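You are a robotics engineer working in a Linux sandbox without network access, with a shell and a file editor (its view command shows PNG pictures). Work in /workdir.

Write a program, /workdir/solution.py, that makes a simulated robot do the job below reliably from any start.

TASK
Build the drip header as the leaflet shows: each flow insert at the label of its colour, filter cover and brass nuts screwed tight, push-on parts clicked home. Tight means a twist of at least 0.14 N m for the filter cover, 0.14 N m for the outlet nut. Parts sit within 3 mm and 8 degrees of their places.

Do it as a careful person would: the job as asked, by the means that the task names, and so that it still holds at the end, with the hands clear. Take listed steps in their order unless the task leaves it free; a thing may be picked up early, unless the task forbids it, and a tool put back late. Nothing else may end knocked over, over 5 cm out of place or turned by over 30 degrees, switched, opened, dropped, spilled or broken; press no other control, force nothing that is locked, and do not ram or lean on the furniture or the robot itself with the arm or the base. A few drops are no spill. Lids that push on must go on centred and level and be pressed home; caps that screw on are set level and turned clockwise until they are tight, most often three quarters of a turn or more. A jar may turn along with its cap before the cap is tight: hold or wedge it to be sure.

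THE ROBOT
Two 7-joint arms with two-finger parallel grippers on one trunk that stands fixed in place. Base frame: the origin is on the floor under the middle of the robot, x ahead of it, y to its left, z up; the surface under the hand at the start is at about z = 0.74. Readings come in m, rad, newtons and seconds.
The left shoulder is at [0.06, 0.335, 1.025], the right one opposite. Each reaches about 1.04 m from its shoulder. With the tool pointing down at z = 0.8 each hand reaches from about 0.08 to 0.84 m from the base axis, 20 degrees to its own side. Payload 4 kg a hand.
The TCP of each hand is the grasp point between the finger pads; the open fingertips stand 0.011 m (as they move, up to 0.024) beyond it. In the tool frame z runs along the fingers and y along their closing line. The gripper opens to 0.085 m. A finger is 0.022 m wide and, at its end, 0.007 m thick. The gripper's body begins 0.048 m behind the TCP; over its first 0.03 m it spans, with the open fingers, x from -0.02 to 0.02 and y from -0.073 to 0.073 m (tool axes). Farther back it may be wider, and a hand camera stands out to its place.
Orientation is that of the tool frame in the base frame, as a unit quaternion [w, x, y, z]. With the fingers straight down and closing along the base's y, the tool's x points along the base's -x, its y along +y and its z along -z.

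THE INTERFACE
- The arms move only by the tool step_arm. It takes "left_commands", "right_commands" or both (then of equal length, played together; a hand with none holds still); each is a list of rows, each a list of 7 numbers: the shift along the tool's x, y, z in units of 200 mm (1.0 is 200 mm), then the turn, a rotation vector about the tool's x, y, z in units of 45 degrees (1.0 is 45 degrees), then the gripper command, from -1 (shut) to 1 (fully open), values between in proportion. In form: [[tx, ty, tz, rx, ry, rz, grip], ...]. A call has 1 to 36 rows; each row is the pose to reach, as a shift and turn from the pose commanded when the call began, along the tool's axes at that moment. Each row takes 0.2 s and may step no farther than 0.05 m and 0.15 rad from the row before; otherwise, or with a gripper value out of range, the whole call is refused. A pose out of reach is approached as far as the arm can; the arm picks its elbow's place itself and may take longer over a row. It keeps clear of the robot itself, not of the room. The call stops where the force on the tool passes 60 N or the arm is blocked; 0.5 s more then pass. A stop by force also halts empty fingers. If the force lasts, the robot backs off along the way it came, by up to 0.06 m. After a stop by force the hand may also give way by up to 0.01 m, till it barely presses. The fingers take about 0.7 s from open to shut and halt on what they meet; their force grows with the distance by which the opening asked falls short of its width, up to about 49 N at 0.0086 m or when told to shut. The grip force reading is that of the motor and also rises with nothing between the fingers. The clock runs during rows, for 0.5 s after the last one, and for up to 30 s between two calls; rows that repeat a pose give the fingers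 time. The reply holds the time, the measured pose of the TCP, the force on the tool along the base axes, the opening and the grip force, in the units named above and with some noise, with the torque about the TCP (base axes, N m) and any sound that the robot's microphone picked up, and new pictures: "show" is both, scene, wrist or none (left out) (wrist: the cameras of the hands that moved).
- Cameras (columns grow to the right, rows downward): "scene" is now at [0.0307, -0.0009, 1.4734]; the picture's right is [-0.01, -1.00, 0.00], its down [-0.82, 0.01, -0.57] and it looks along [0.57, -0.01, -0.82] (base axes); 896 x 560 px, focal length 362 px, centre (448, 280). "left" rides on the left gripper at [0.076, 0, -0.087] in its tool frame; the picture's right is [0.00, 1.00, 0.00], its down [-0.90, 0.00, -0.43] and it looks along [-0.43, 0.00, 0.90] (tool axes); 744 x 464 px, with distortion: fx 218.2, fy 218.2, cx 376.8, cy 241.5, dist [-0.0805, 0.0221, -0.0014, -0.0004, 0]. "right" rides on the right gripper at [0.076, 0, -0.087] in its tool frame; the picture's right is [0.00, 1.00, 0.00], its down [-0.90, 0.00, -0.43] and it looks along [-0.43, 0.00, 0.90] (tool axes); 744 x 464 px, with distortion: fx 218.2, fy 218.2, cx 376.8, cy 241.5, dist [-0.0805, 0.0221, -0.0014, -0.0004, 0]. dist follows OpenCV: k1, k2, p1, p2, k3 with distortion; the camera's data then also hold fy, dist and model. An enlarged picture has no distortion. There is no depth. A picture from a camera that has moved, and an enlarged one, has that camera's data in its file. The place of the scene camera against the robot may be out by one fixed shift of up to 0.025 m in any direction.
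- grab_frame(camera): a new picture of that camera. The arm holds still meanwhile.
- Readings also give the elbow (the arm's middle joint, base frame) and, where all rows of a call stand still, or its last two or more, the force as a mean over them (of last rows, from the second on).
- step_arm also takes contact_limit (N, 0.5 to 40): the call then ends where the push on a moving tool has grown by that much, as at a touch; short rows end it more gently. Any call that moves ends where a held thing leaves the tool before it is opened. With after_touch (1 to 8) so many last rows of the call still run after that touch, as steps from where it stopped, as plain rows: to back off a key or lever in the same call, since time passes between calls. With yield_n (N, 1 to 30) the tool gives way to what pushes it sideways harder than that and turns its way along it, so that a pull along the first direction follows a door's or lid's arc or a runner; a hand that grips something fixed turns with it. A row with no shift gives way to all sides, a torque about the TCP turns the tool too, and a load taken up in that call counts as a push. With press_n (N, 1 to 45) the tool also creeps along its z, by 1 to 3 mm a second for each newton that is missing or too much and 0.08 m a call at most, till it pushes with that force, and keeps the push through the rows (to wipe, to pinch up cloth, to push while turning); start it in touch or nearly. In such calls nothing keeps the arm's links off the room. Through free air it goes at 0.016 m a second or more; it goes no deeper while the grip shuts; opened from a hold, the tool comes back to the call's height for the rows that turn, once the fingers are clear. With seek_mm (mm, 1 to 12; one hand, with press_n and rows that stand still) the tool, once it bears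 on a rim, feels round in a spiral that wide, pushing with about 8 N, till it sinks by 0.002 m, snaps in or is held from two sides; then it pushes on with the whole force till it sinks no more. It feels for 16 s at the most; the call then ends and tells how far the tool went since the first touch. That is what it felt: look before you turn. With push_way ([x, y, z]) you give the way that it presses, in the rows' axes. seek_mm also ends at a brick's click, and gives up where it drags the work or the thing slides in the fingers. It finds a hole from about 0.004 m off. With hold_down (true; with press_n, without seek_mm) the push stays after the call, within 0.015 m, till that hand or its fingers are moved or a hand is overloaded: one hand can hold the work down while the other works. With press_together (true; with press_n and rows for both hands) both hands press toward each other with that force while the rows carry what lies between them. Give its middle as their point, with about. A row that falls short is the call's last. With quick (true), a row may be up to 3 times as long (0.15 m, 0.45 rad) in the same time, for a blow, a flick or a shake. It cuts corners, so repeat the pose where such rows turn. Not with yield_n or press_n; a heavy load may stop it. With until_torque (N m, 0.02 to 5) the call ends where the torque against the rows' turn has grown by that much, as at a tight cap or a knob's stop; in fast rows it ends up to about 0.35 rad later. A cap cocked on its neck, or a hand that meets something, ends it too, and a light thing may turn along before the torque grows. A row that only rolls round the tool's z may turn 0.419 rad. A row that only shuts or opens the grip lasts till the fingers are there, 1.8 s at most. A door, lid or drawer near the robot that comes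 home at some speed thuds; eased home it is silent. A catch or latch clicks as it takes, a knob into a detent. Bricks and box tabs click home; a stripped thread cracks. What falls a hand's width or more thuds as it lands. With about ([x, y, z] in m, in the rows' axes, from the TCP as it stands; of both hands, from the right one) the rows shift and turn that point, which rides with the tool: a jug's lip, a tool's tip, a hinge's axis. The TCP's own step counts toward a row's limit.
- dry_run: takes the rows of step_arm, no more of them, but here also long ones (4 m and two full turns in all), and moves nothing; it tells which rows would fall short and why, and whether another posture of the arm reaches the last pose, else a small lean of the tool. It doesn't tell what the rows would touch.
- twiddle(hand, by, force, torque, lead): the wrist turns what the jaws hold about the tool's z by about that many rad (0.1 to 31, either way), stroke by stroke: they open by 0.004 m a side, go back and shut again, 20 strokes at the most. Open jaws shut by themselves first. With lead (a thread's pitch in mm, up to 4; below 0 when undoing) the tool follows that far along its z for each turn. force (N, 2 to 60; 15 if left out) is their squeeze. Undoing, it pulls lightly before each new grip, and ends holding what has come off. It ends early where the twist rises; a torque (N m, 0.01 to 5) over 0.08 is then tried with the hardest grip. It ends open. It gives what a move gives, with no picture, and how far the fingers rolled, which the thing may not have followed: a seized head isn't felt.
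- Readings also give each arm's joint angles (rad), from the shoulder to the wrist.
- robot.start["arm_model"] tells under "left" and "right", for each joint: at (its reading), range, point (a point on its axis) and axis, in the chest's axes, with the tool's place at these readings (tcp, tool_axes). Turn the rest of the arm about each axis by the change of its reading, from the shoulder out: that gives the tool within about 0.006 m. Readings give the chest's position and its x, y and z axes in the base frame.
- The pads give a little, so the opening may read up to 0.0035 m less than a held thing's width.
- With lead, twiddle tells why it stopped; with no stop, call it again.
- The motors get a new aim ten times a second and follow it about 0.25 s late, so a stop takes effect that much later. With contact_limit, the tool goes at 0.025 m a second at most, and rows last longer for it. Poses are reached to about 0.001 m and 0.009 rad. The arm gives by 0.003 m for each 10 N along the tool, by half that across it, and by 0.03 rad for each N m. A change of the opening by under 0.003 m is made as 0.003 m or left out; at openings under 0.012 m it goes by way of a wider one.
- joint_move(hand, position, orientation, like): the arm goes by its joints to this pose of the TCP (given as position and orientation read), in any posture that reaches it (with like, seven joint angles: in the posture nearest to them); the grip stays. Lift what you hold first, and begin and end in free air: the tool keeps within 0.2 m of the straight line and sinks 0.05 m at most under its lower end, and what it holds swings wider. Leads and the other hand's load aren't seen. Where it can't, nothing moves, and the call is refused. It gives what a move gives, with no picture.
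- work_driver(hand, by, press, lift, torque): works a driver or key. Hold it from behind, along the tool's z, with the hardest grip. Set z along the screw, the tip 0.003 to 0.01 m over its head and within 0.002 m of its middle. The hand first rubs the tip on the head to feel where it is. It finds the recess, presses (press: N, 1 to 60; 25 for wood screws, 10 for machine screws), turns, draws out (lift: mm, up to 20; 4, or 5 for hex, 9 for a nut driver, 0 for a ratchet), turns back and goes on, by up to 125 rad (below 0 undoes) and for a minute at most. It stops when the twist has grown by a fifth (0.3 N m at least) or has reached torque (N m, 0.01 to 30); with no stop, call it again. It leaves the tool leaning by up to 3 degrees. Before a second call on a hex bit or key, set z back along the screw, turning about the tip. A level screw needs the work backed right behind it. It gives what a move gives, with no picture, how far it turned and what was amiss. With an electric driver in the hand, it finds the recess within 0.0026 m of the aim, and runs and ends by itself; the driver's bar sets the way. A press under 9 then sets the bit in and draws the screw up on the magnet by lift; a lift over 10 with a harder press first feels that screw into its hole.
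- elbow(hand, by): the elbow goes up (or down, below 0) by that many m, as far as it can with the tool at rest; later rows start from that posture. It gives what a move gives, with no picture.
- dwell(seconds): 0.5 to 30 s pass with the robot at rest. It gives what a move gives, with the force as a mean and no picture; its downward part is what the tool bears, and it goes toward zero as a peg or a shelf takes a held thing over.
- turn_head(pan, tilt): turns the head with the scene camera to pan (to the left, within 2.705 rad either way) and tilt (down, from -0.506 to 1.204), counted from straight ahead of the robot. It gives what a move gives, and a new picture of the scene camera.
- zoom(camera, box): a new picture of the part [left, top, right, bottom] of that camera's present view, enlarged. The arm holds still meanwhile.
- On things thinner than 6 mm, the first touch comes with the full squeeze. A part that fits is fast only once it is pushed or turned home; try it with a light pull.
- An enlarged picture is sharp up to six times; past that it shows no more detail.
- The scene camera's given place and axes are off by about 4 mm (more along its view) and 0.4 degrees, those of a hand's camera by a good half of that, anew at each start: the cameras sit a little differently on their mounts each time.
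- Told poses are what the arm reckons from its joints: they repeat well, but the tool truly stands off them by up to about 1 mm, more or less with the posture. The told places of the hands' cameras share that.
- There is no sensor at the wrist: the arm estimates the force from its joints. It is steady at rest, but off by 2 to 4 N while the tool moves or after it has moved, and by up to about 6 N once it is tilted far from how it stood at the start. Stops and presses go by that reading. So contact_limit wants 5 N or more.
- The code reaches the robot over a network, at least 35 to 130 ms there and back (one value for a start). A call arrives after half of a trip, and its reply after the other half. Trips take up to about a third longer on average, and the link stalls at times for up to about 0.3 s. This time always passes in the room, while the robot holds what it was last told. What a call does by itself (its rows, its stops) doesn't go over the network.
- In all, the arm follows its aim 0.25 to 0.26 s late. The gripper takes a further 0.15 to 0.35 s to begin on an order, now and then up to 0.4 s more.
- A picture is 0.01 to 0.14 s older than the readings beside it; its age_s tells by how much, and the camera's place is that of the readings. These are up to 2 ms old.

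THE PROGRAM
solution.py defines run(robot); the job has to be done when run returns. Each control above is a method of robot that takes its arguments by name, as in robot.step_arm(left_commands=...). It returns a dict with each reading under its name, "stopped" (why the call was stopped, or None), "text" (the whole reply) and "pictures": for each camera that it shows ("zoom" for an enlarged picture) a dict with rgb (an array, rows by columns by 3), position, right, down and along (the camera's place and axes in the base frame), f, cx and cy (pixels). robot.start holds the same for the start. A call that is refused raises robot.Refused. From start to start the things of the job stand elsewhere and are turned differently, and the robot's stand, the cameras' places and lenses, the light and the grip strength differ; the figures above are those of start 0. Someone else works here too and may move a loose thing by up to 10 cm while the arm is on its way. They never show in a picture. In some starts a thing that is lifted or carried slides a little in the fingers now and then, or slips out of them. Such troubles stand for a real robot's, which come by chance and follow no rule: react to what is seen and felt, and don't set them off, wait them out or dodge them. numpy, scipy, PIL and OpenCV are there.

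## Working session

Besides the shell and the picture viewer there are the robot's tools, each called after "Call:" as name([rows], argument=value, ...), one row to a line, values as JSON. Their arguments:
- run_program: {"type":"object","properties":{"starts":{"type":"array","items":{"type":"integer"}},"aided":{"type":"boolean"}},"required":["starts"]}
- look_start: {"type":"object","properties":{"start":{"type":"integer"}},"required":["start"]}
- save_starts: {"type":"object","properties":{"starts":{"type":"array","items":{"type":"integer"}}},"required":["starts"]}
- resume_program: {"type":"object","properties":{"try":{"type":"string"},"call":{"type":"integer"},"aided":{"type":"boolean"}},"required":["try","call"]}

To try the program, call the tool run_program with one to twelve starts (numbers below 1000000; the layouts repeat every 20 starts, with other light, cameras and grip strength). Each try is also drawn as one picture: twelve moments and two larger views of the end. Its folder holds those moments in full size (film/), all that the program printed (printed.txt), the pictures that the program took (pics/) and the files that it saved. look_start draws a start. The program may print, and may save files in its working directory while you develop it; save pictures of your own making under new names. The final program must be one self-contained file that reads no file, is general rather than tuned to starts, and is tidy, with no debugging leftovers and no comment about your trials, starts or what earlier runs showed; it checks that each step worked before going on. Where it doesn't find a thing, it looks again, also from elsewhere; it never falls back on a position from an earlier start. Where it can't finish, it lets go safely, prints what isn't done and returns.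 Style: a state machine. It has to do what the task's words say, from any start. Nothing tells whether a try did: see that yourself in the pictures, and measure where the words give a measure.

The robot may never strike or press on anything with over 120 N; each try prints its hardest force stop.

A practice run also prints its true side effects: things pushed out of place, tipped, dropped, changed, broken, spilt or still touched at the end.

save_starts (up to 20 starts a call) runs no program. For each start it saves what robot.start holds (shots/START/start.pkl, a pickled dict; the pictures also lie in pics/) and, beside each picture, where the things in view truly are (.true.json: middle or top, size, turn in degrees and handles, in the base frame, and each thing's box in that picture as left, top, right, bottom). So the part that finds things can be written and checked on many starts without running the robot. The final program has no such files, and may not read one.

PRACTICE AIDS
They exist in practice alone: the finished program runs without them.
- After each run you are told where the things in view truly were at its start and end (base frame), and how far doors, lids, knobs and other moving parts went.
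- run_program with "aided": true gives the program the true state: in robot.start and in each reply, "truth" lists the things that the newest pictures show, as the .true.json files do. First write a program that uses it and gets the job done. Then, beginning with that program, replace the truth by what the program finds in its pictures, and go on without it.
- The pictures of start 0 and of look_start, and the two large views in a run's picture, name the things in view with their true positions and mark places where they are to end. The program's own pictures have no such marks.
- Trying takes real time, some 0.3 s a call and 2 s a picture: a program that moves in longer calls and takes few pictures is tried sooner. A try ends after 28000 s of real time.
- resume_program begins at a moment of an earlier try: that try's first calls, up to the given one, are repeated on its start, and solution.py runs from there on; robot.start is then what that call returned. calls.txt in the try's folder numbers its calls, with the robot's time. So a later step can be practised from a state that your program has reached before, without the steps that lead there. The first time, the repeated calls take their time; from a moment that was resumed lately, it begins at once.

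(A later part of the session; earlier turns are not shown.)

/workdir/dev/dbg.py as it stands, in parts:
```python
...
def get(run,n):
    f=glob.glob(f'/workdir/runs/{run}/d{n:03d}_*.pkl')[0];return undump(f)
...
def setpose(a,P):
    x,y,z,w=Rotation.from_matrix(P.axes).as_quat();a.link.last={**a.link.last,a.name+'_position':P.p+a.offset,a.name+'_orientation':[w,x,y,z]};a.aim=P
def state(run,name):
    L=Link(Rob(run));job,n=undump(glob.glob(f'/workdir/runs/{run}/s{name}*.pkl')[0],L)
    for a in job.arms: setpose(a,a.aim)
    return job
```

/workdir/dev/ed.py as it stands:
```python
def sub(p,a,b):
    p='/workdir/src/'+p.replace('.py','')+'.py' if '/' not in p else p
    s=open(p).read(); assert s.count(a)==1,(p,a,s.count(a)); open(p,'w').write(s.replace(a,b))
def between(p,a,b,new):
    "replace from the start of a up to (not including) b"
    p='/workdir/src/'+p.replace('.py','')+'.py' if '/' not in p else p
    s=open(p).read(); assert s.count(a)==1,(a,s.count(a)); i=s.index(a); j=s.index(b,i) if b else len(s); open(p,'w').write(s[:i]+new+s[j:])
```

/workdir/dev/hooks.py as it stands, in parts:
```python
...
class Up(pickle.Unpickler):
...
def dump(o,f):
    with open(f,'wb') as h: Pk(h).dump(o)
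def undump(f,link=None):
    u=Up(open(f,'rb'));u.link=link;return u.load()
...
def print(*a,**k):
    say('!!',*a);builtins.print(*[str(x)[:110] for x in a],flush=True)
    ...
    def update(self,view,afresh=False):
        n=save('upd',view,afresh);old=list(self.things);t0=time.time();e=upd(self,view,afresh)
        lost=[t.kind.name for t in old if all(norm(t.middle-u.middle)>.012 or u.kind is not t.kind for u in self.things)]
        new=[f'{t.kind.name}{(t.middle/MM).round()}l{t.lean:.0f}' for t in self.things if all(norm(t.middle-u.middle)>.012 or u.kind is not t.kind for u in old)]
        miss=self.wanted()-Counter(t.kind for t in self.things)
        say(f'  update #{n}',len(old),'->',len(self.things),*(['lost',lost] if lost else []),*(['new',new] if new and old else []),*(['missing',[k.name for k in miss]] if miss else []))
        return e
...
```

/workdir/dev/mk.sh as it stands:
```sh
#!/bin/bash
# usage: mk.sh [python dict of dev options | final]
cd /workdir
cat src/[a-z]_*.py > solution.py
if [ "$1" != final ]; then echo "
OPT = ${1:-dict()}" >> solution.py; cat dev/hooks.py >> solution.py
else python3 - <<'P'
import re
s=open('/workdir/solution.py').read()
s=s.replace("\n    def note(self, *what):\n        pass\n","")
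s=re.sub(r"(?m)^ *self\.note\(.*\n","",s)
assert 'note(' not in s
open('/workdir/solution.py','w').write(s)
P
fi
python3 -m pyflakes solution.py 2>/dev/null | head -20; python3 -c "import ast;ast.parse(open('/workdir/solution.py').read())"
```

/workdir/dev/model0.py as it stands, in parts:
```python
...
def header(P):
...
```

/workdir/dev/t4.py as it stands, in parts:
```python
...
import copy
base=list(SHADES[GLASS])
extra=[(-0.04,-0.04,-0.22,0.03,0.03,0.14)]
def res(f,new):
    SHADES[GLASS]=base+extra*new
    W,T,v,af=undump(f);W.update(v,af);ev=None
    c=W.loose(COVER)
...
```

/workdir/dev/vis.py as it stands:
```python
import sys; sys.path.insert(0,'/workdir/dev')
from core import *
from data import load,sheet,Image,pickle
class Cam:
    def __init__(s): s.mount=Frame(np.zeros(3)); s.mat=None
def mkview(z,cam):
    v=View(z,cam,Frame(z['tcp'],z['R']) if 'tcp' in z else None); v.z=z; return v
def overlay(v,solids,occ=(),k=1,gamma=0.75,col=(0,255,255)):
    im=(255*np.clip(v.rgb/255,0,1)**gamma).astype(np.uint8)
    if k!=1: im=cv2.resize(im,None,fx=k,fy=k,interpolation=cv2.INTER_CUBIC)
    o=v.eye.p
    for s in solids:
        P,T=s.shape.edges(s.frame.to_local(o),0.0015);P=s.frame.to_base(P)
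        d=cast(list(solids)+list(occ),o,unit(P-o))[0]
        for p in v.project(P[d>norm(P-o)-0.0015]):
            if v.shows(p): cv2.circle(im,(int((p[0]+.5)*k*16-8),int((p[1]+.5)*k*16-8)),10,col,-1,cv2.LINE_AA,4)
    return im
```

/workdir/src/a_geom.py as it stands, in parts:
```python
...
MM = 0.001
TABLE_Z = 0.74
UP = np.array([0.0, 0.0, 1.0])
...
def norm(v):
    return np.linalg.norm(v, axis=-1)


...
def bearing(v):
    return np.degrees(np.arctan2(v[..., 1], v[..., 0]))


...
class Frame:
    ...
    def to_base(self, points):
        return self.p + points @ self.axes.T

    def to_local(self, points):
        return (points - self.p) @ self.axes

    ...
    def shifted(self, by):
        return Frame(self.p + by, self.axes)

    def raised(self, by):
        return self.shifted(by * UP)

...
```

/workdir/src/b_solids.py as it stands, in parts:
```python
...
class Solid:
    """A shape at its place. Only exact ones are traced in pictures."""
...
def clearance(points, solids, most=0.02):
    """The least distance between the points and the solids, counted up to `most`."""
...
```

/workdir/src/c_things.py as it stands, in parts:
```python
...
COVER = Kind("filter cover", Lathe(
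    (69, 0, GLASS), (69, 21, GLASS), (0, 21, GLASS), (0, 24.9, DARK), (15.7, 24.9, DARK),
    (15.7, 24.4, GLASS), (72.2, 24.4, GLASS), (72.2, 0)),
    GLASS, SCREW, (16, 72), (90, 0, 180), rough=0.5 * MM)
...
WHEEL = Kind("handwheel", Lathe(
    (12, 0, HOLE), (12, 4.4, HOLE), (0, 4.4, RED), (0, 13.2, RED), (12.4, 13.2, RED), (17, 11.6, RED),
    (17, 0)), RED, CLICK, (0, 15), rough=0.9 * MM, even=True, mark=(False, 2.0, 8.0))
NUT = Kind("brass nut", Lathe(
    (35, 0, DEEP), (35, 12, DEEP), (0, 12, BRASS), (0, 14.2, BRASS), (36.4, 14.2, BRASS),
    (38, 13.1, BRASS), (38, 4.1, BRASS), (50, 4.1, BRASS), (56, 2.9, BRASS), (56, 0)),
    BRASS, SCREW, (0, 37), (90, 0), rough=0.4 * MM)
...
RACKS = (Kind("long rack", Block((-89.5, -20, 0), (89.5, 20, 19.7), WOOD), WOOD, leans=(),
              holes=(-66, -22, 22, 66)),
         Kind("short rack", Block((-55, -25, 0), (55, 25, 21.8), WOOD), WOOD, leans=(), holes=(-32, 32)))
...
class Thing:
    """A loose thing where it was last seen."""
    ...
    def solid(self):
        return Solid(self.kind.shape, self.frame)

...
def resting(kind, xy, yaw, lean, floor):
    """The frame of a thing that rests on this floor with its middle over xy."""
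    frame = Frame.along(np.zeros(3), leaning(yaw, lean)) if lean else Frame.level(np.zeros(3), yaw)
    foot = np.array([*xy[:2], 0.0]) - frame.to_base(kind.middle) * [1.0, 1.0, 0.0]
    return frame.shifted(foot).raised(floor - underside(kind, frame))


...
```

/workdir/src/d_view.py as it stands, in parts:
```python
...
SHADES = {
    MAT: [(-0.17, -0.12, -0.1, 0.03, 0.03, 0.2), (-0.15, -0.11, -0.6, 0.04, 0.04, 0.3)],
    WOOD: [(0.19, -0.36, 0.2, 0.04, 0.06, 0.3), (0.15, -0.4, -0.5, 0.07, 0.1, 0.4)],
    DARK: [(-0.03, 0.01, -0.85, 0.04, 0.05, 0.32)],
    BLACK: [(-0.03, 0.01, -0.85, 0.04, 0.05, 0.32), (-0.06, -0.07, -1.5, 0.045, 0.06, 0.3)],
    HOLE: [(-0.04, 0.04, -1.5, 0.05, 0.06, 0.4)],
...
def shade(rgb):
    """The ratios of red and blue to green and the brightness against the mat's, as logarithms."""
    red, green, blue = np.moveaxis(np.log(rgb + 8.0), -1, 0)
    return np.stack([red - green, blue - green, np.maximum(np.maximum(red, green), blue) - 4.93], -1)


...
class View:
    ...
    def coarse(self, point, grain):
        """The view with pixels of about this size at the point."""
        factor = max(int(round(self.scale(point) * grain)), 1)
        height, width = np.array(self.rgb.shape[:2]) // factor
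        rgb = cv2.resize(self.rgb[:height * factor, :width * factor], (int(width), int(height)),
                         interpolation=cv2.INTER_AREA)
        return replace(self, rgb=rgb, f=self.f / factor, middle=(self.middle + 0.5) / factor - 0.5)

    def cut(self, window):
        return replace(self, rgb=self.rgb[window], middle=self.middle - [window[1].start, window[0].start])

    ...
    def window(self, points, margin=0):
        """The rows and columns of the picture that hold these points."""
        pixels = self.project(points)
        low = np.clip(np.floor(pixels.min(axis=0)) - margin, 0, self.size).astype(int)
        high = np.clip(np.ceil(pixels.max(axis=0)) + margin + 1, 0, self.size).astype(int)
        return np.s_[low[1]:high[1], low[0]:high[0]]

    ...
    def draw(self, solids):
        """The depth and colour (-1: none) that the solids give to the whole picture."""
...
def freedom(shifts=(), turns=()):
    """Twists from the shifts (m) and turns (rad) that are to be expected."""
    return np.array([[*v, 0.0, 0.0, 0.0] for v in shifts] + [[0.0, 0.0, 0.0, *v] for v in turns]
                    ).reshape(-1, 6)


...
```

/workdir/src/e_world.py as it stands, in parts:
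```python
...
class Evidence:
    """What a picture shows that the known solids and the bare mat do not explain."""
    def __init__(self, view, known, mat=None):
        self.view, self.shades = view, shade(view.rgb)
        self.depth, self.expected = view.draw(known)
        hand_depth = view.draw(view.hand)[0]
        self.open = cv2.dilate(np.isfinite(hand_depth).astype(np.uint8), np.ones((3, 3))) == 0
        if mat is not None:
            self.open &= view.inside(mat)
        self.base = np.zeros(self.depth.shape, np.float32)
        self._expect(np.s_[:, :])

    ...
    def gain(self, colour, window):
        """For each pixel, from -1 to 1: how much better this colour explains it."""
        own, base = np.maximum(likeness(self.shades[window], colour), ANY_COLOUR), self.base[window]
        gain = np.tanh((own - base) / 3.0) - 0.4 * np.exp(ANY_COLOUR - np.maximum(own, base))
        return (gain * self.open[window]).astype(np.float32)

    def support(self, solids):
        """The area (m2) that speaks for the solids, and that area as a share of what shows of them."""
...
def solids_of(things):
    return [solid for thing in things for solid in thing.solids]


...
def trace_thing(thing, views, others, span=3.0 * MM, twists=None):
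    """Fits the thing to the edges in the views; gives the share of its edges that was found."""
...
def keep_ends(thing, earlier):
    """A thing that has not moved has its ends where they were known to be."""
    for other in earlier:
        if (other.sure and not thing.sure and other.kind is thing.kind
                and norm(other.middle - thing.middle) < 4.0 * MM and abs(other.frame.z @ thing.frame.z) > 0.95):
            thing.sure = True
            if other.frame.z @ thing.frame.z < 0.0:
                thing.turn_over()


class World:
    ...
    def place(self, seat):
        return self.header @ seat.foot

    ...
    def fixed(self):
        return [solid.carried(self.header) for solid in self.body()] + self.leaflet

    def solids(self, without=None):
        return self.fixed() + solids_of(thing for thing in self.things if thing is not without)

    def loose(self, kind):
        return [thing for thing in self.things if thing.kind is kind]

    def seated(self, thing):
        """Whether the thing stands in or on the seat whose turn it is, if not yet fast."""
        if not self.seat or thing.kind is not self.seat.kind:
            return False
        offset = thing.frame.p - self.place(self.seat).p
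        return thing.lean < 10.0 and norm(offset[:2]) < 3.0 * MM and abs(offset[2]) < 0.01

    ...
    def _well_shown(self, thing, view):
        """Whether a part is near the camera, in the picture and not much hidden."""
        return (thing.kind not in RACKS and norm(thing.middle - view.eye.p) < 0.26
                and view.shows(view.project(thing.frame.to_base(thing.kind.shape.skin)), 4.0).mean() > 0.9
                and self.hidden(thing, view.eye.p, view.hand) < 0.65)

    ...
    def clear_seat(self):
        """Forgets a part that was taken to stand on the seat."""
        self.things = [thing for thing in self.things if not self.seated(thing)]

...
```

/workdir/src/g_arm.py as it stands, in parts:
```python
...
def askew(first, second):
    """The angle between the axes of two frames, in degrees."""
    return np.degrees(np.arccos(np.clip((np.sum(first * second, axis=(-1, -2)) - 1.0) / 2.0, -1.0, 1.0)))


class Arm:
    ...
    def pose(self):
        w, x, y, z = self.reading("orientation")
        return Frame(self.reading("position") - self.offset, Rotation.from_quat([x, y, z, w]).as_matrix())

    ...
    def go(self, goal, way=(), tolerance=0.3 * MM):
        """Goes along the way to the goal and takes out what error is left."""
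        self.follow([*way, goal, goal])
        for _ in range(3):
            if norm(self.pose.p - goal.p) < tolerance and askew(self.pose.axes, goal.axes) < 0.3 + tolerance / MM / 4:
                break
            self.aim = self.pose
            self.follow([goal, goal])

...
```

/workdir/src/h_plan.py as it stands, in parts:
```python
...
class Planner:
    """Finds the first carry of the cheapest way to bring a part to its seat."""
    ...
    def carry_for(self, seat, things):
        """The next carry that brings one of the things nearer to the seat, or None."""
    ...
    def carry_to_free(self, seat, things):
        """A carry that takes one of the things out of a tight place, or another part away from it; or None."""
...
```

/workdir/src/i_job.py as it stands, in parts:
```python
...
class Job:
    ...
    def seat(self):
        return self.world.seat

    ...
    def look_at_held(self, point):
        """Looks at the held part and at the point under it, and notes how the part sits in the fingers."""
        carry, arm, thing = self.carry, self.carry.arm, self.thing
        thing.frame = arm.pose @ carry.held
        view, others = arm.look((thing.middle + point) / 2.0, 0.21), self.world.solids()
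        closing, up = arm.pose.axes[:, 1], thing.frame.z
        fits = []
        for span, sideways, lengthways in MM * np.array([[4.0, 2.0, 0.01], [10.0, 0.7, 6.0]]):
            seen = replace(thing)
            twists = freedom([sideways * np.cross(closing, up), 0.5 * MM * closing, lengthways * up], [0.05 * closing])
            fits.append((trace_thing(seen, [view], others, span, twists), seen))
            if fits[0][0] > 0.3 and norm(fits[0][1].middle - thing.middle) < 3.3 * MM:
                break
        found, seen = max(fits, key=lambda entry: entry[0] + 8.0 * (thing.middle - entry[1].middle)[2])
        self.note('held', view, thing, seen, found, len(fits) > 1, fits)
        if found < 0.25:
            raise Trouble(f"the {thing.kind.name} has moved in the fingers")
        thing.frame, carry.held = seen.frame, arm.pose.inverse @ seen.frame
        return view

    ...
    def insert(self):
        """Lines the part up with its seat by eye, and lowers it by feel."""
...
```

```bash
cd /workdir && export OMP_NUM_THREADS=1 OPENBLAS_NUM_THREADS=1 && cat dev/a.txt; cat > dev/t1.py <<'E'
from dbg import *
W,T,v,af=get('022_start212',16)
t=W.loose(COVER)[0];trace_thing(t,[v],W.fixed())
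E_=Evidence(v.coarse(t.middle,MM),W.solids(without=t),W.mat)
w=E_.view.window(t.solid.corners);d,c=E_.view.cut(w).draw(t.solids)
sh=E_.shades[w];H,Wd=c.shape
print('mat',np.median(sh[c<0],axis=0),'cam mat',v.camera.mat)
g=E_.gain(GLASS,w)
for r in range(2,H,7):
    cols=np.flatnonzero(c[r]>=0)
    if len(cols): print(r,' '.join('%s(%.2f,%.2f,%.2f)%+.1f'%('G' if c[r,k]==GLASS else 'D',*sh[r,k],E_.gain(c[r,k],w)[r,k]) for k in cols[np.linspace(2,len(cols)-3,4).astype(int)]))
E
cd dev; python3 t1.py
```

```text
mat [-0.2  -0.12 -0.06] cam mat [126. 148. 136.]
9 G(-0.14,-0.09,0.05)+0.2 G(-0.13,-0.08,0.04)+0.6 G(-0.12,-0.09,0.05)+0.6 G(-0.12,-0.08,0.06)+0.8
16 G(-0.13,-0.07,0.06)+0.7 G(-0.10,-0.05,0.13)+0.9 G(-0.09,-0.05,0.12)+0.9 G(-0.12,-0.08,0.03)+0.8
23 G(-0.13,-0.07,0.07)+0.6 G(-0.10,-0.06,0.15)+0.9 G(-0.08,-0.05,0.11)+1.0 G(-0.12,-0.08,0.05)+0.6
30 G(-0.12,-0.07,0.08)+0.7 G(-0.10,-0.05,0.13)+0.9 G(-0.08,-0.05,0.13)+0.9 G(-0.13,-0.08,0.05)+0.5
37 G(-0.13,-0.08,0.06)+0.5 G(-0.10,-0.05,0.15)+0.9 G(-0.10,-0.05,0.11)+0.9 G(-0.14,-0.09,-0.03)+0.1
44 G(-0.17,-0.13,-0.05)-0.9 G(-0.08,-0.04,0.10)+0.9 G(-0.08,-0.04,0.11)+1.0 G(-0.17,-0.12,-0.10)-0.9
51 G(-0.17,-0.12,-0.08)-0.9 G(-0.06,-0.10,-0.44)-0.4 G(-0.06,-0.12,-0.44)-0.6 G(-0.17,-0.12,-0.10)-0.9
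58 G(-0.15,-0.12,-0.42)-0.9 G(-0.11,-0.12,-0.42)-0.8 G(-0.11,-0.10,-0.39)-0.6 G(-0.16,-0.13,-0.40)-0.9
65 G(-0.18,-0.13,-0.35)-1.0 G(-0.11,-0.13,-0.32)-0.6 G(-0.13,-0.11,-0.32)-0.6 G(-0.18,-0.12,-0.33)-1.0
72 G(-0.13,-0.06,-0.61)-0.9 G(-0.12,-0.12,-0.27)-0.5 G(-0.13,-0.11,-0.28)-0.4 D(-0.10,-0.06,-1.03)-0.2
79 D(-0.15,-0.10,-1.20)-0.8 D(-0.09,-0.04,-1.17)+0.4 D(-0.11,-0.07,-1.11)-0.4 D(-0.14,-0.08,-1.30)-0.7
```

```bash
cd /workdir && export OMP_NUM_THREADS=1 OPENBLAS_NUM_THREADS=1 && python3 - <<'E'
s=open('/workdir/dev/t4.py').read()
s=s.replace("""base=list(SHADES[GLASS])
extra=[(-0.04,-0.04,-0.22,0.03,0.03,0.14)]
def res(f,new):
    SHADES[GLASS]=base+extra*new
""","""g0=Evidence.gain
def g1(self,colour,window):
    g=g0(self,colour,window);return np.maximum(g,-0.15) if colour==GLASS else g
def res(f,new):
    Evidence.gain=g1 if new else g0
""")
open('/workdir/dev/t4.py','w').write(s)
E
cat > dev/t5.py <<'E'
from dbg import *
from collections import defaultdict
g0=Evidence.gain
def g1(self,colour,window):
    g=g0(self,colour,window);return np.maximum(g,-0.15) if colour==GLASS else g
R=defaultdict(list)
for f in sorted(glob.glob('/workdir/runs/02[12]_*/d*_insp.pkl')):
    n=int(f[-12:-9])
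    if 26<n<68: continue
    W,T,v,t,p=undump(f)
    k=W.seats.index(W.seat)
    if k>3: continue
    W.header=p@W.seat.foot.inverse
    if k<3:
        W.clear_seat()
        for s in W.seats[:3]: s.done=W.seats.index(s)<=k
    th=Thing(COVER,W.place(W.seats[3]))
    if k<3 and not W._well_shown(th,v): continue
    others = W.fixed() + solids_of(o for o in W.things if not W.seated(o))
    fo=trace_thing(th,[v],others,7*MM,freedom([5*MM*UP]));r=[fo]
    for g in (g0,g1):
        Evidence.gain=g;r.append(Evidence(v.coarse(th.middle,MM),others).support(th.solids)[1])
    R[k==3].append(r)
for k in R:
    a=np.array(R[k]);P=[0,5,50,95,100]
    print('present' if k else 'absent',len(a),'found',np.percentile(a[:,0],P),'old sum',np.percentile(a[:,0]+a[:,1],P),'new sum',np.percentile(a[:,0]+a[:,2],P))
E
cd dev; (timeout 570 python3 t5.py > a.txt 2>&1 &) ; timeout 560 python3 t4.py 022 > b.txt 2>&1; sleep 10; cat a.txt b.txt | cut -c1-220
```

```text
absent 27 found [0.01 0.02 0.04 0.13 0.15] old sum [-0.75 -0.75 -0.65 -0.49 -0.41] new sum [-0.11 -0.1  -0.07  0.05  0.06]
present 44 found [0.12 0.2  0.4  0.71 0.76] old sum [-0.03  0.03  0.45  1.06  1.34] new sum [0.1  0.26 0.63 1.15 1.36]
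022_start212/d016_upd.pkl False old ['filter cover[ 370. -284.  765.]l89'] new ['filter cover[ 415. -242.  775.]l0']
44 afresh 0 share old [0.3  0.74 0.89] new [0.38 0.77 0.9 ]
44 afresh 1 share old [0.63 0.78 0.84] new [0.65 0.81 0.84]
```

```bash
cd /workdir && export OMP_NUM_THREADS=1 OPENBLAS_NUM_THREADS=1 && cat > dev/e.py <<'E'
import sys; sys.path.insert(0,'/workdir/dev')
from ed import *
sub('e_world','''        self.view, self.shades = view, shade(view.rgb)
''','''        self.view, self.shades, self.mat = view, shade(view.rgb), mat
''')
sub('e_world','''        return (gain * self.open[window]).astype(np.float32)''','''        if colour == GLASS and self.mat is not None:
            gain = np.maximum(gain, -0.15)      # the mat may show through
        return (gain * self.open[window]).astype(np.float32)''')
sub('e_world','''norm(other.middle - thing.middle) < 4.0 * MM and abs(other.frame.z @ thing.frame.z) > 0.95):''','''norm(other.middle - thing.middle) < 0.012 and abs(other.frame.z @ thing.frame.z) > 0.95):''')
sub('g_arm','''            if norm(self.pose.p - goal.p) < tolerance and askew(self.pose.axes, goal.axes) < 0.3 + tolerance / MM / 4:
                break''','''            off, askew_by = norm(self.pose.p - goal.p), askew(self.pose.axes, goal.axes)
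            if off < tolerance and askew_by < 0.3 + tolerance / MM / 4.0:
                break''')
sub('i_job','''            twists = freedom([sideways * np.cross(closing, up), 0.5 * MM * closing, lengthways * up], [0.05 * closing])''','''            twists = freedom([sideways * np.cross(closing, up), 0.5 * MM * closing, lengthways * up],
                             [0.05 * closing])''')
E
python3 dev/e.py && dev/mk.sh && cat > dev/t6.py <<'E'
# every recorded first survey: all 20 things must be found, as before
from dbg import *
for f in sorted(glob.glob('/workdir/runs/%s_*/d001_upd.pkl'%sys.argv[1])):
    W,T,v,af=undump(f);W.update(v,af)
    W2=undump(glob.glob(f[:-12]+'d002*')[0])[0]
    d=[f'{t.kind.name}{(t.middle/MM).round()}l{t.lean:.0f}' for t in W.things if not any(u.kind is t.kind and norm(u.middle-t.middle)<.004 and (abs(u.lean-t.lean)<20 or t.kind.even) for u in W2.things)]
    print(f[14:-13],len(W.things),d,end='; ')
E
cd dev; (python3 t6.py 021 > a.txt 2>&1 &) ; python3 t6.py 022 > b.txt 2>&1; sleep 8; cat a.txt b.txt
```

```text
021_start101 20 []; 021_start104 20 []; 021_start106 20 []; 021_start107 20 []; 021_start109 20 []; 021_start110 20 []; 021_start111 20 []; 021_start119 20 []; 021_start138 20 []; 021_start143 20 []; 021_start32 20 []; 021_start36 20 []; 022_start200 20 []; 022_start202 20 []; 022_start205 20 []; 022_start206 20 []; 022_start208 20 []; 022_start211 20 []; 022_start212 20 []; 022_start213 20 []; 022_start214 20 []; 022_start215 20 []; 022_start216 20 []; 022_start217 20 []; 
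```

```bash
cd /workdir && cat dev/chain2.py
```

```text
from dbg import *
def chain(job,t,seat,V=0):
    W=job.world;out=''
    for a in job.arms: setpose(a,a.rest_pose);a.parked=True
    for k in range(8):
        P=Planner(W,job.arms);c=P.carry_for(seat,[t]) or P.carry_to_free(seat,[t])
        if not c: return out+' X'
        a=c.arm;u=c.thing;u.frame=c.put@c.held;out+=' '+('!' if u is not t else '')+a.name[0]+('e' if c.width!=u.kind.width else '')+('F' if c.seat else 'S' if u.lean<1 else 'L')
        if V: print(a.name,desc(a,c.take),desc(a,c.put))
        if c.seat: return out
        for b in job.arms: setpose(b,b.rest_pose);b.parked=True
        setpose(a,c.put.raised(.04));a.parked=False
    return out+' LOOP'
if __name__=='__main__':
  rng=np.random.default_rng(int(sys.argv[1]))
  job=state(f'017_start{sys.argv[1]}','004?_plan');W=job.world;all_=list(W.things)
  for kind in (WHEEL,INSERTS[BLUE],VENT,GAUGE,CAP,COVER,CARTRIDGE,SCREEN,NUT):
        seat=next(s for s in W.seats[::-1] if s.kind is kind);k=W.seats.index(seat)
        for j,s in enumerate(W.seats): s.done=j<k
        res=[];t0=time.time()
        lean=lying(kind,0)[0][1]
        rack=next(t for t in all_ if t.kind is RACKS[0])
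        r=kind.width/2/MM+.5
        for tag,p,yaw,l in (('board',(W.header@spot(-43.7-r,rng.uniform(-140,-20))).p,90+rng.integers(2)*180,lean),('side',(W.header@spot(rng.uniform(-30,100),-149.3-r)).p,rng.integers(2)*180,lean),
                     ('rack',(rack.frame@spot(rng.uniform(-70,70),(20+r)*np.sign(-rack.frame.axes[0,1]))).p,bearing(rack.frame.axes[:,0])+rng.integers(2)*180,lean),('head',np.array([.45,rng.uniform(-.3,-.1),.74]),0,180 if 180 in kind.leans else 0)):
            t=Thing(kind,resting(kind,p,yaw,l,TABLE_Z));W.things=[replace(x) for x in all_ if x.kind in RACKS]+[t]
            res.append(f'[{tag}]'+chain(job,t,seat))
        print(kind.name,' |'.join(res),'%.0fs'%(time.time()-t0),flush=True)
```

```bash
cd /workdir && export OMP_NUM_THREADS=1 OPENBLAS_NUM_THREADS=1 && cat > dev/chain3.py <<'E'
# random new layouts: all parts scattered, whole job planned
from chain2 import *
import collections
seed=int(sys.argv[1]);T0=time.time()
base=sys.argv[2]
for it in range(100):
    if time.time()-T0>float(sys.argv[3]): break
    rng=np.random.default_rng(seed*1000+it)
    job=state(base,'004?_plan');W=job.world
    old=W.header;hx=rng.choice([.624,.624,.674,.724]);hy=rng.choice([-.115,-.065,-.015,.035])
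    d=np.array([hx,hy,old.p[2]])-old.p
    W.header=old.shifted(d);W.mat=W.mat+d;W.leaflet=[Solid(s.shape,s.frame.shifted(d),False) for s in W.leaflet]
    parts=[t for t in W.things if t.kind not in RACKS];W.things=[replace(t,frame=t.frame.shifted(d)) for t in W.things if t.kind in RACKS]
    for t in parts:
        k=t.kind
        while 1:
            left=k not in (WHEEL,NUT)
            p=np.array([rng.uniform(hx-.37,hx+.16),hy+(rng.uniform(-.2,.56) if left else rng.uniform(-.46,.25)),TABLE_Z])
            lean=k.leans[0] if rng.random()<.85 else k.leans[1]
            u=Thing(k,resting(k,p,rng.uniform(0,360),lean,TABLE_Z))
            if p[0]>.27 and W.header.to_local(p)[0]<.13 and clearance(u.frame.to_base(k.shape.skin),W.solids())>.012 and norm(p[:2]-[.06,np.sign(p[1])*.335])<.82: break
        W.things.append(u)
    for a in job.arms: setpose(a,a.rest_pose);a.parked=True
    res=[];n=0
    while W.seat:
        seat=W.seat;out=''
        for k in range(9):
            P=Planner(W,job.arms);ts=W.loose(seat.kind);c=P.carry_for(seat,ts) or P.carry_to_free(seat,ts)
            if not c: out+='X';break
            a=c.arm;u=c.thing;u.frame=c.put@c.held;n+=1;out+=('!' if u.kind is not seat.kind else '')+('F' if c.seat else 'S' if u.lean<1 else 'L')
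            for b in job.arms: setpose(b,b.rest_pose);b.parked=True
            setpose(a,c.put.raised(.04));a.parked=False
            if c.seat: W.things.remove(u);break
        else: out+='LOOP'
        if not out.endswith('F'):
            t=W.loose(seat.kind)[0];res.append(f'{seat.kind.name}:{out} at {(t.middle/MM).round()} lean {t.lean:.0f} yaw {bearing(t.frame.z):.0f}');dump((job,'plan'),f'fail_{seed}_{it}_{W.seats.index(seat)}.pkl');W.things.remove(t)
        elif len(out)>3: res.append(f'{seat.kind.name}:{out}')
        seat.done=True
    print(seed,it,hx,hy,'carries',n,res,'%.0fs'%(time.time()-T0),flush=True)
E
cd dev; (python3 chain3.py 1 022_start200 1500 > a.txt 2>&1 &) ; python3 chain3.py 2 022_start212 1500 > b.txt 2>&1; sleep 45; cat a.txt b.txt | cut -c1-260
```

```text
Still running in the background as job /tmp/bash_jobs.1000/474369fcd06e (pid 6940).
```

```bash
cd /workdir/dev; sleep 20; cat a.txt b.txt | wc -l; cat a.txt b.txt | awk '{print $6}' | sort -n | tr '\n' ' '; echo; cat a.txt b.txt | grep -v '\[\]' | cut -c1-230
```

```text
64
21 21 21 21 22 22 22 23 23 23 23 23 23 24 24 24 24 24 24 24 24 24 24 24 24 24 24 24 24 24 24 24 25 25 25 25 25 25 25 25 26 26 26 26 26 26 26 26 26 26 26 26 27 27 27 27 27 27 27 27 27 27 28 29 
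2 1 0.624 -0.065 carries 27 ['orange flow insert:X at [276. 454. 746.] lean 90 yaw -76'] 133s
```

```bash
cd /workdir && cat dev/mk.sh && dev/mk.sh final && grep -n "note\|OPT" solution.py; python3 -m pyflakes solution.py; awk 'length>120' solution.py | wc -l; wc solution.py
```

```text
#!/bin/bash
# usage: mk.sh [python dict of dev options | final]
cd /workdir
cat src/[a-z]_*.py > solution.py
if [ "$1" != final ]; then echo "
OPT = ${1:-dict()}" >> solution.py; cat dev/hooks.py >> solution.py
else python3 - <<'P'
import re
s=open('/workdir/solution.py').read()
s=s.replace("\n    def note(self, *what):\n        pass\n","")
s=re.sub(r"(?m)^ *self\.note\(.*\n","",s)
assert 'note(' not in s
open('/workdir/solution.py','w').write(s)
P
fi
python3 -m pyflakes solution.py 2>/dev/null | head -20; python3 -c "import ast;ast.parse(open('/workdir/solution.py').read())"
2086:        """Looks at the held part and at the point under it, and notes how the part sits in the fingers."""
0
  2349  13172 114106 solution.py
python3.13: No module named pyflakes
```

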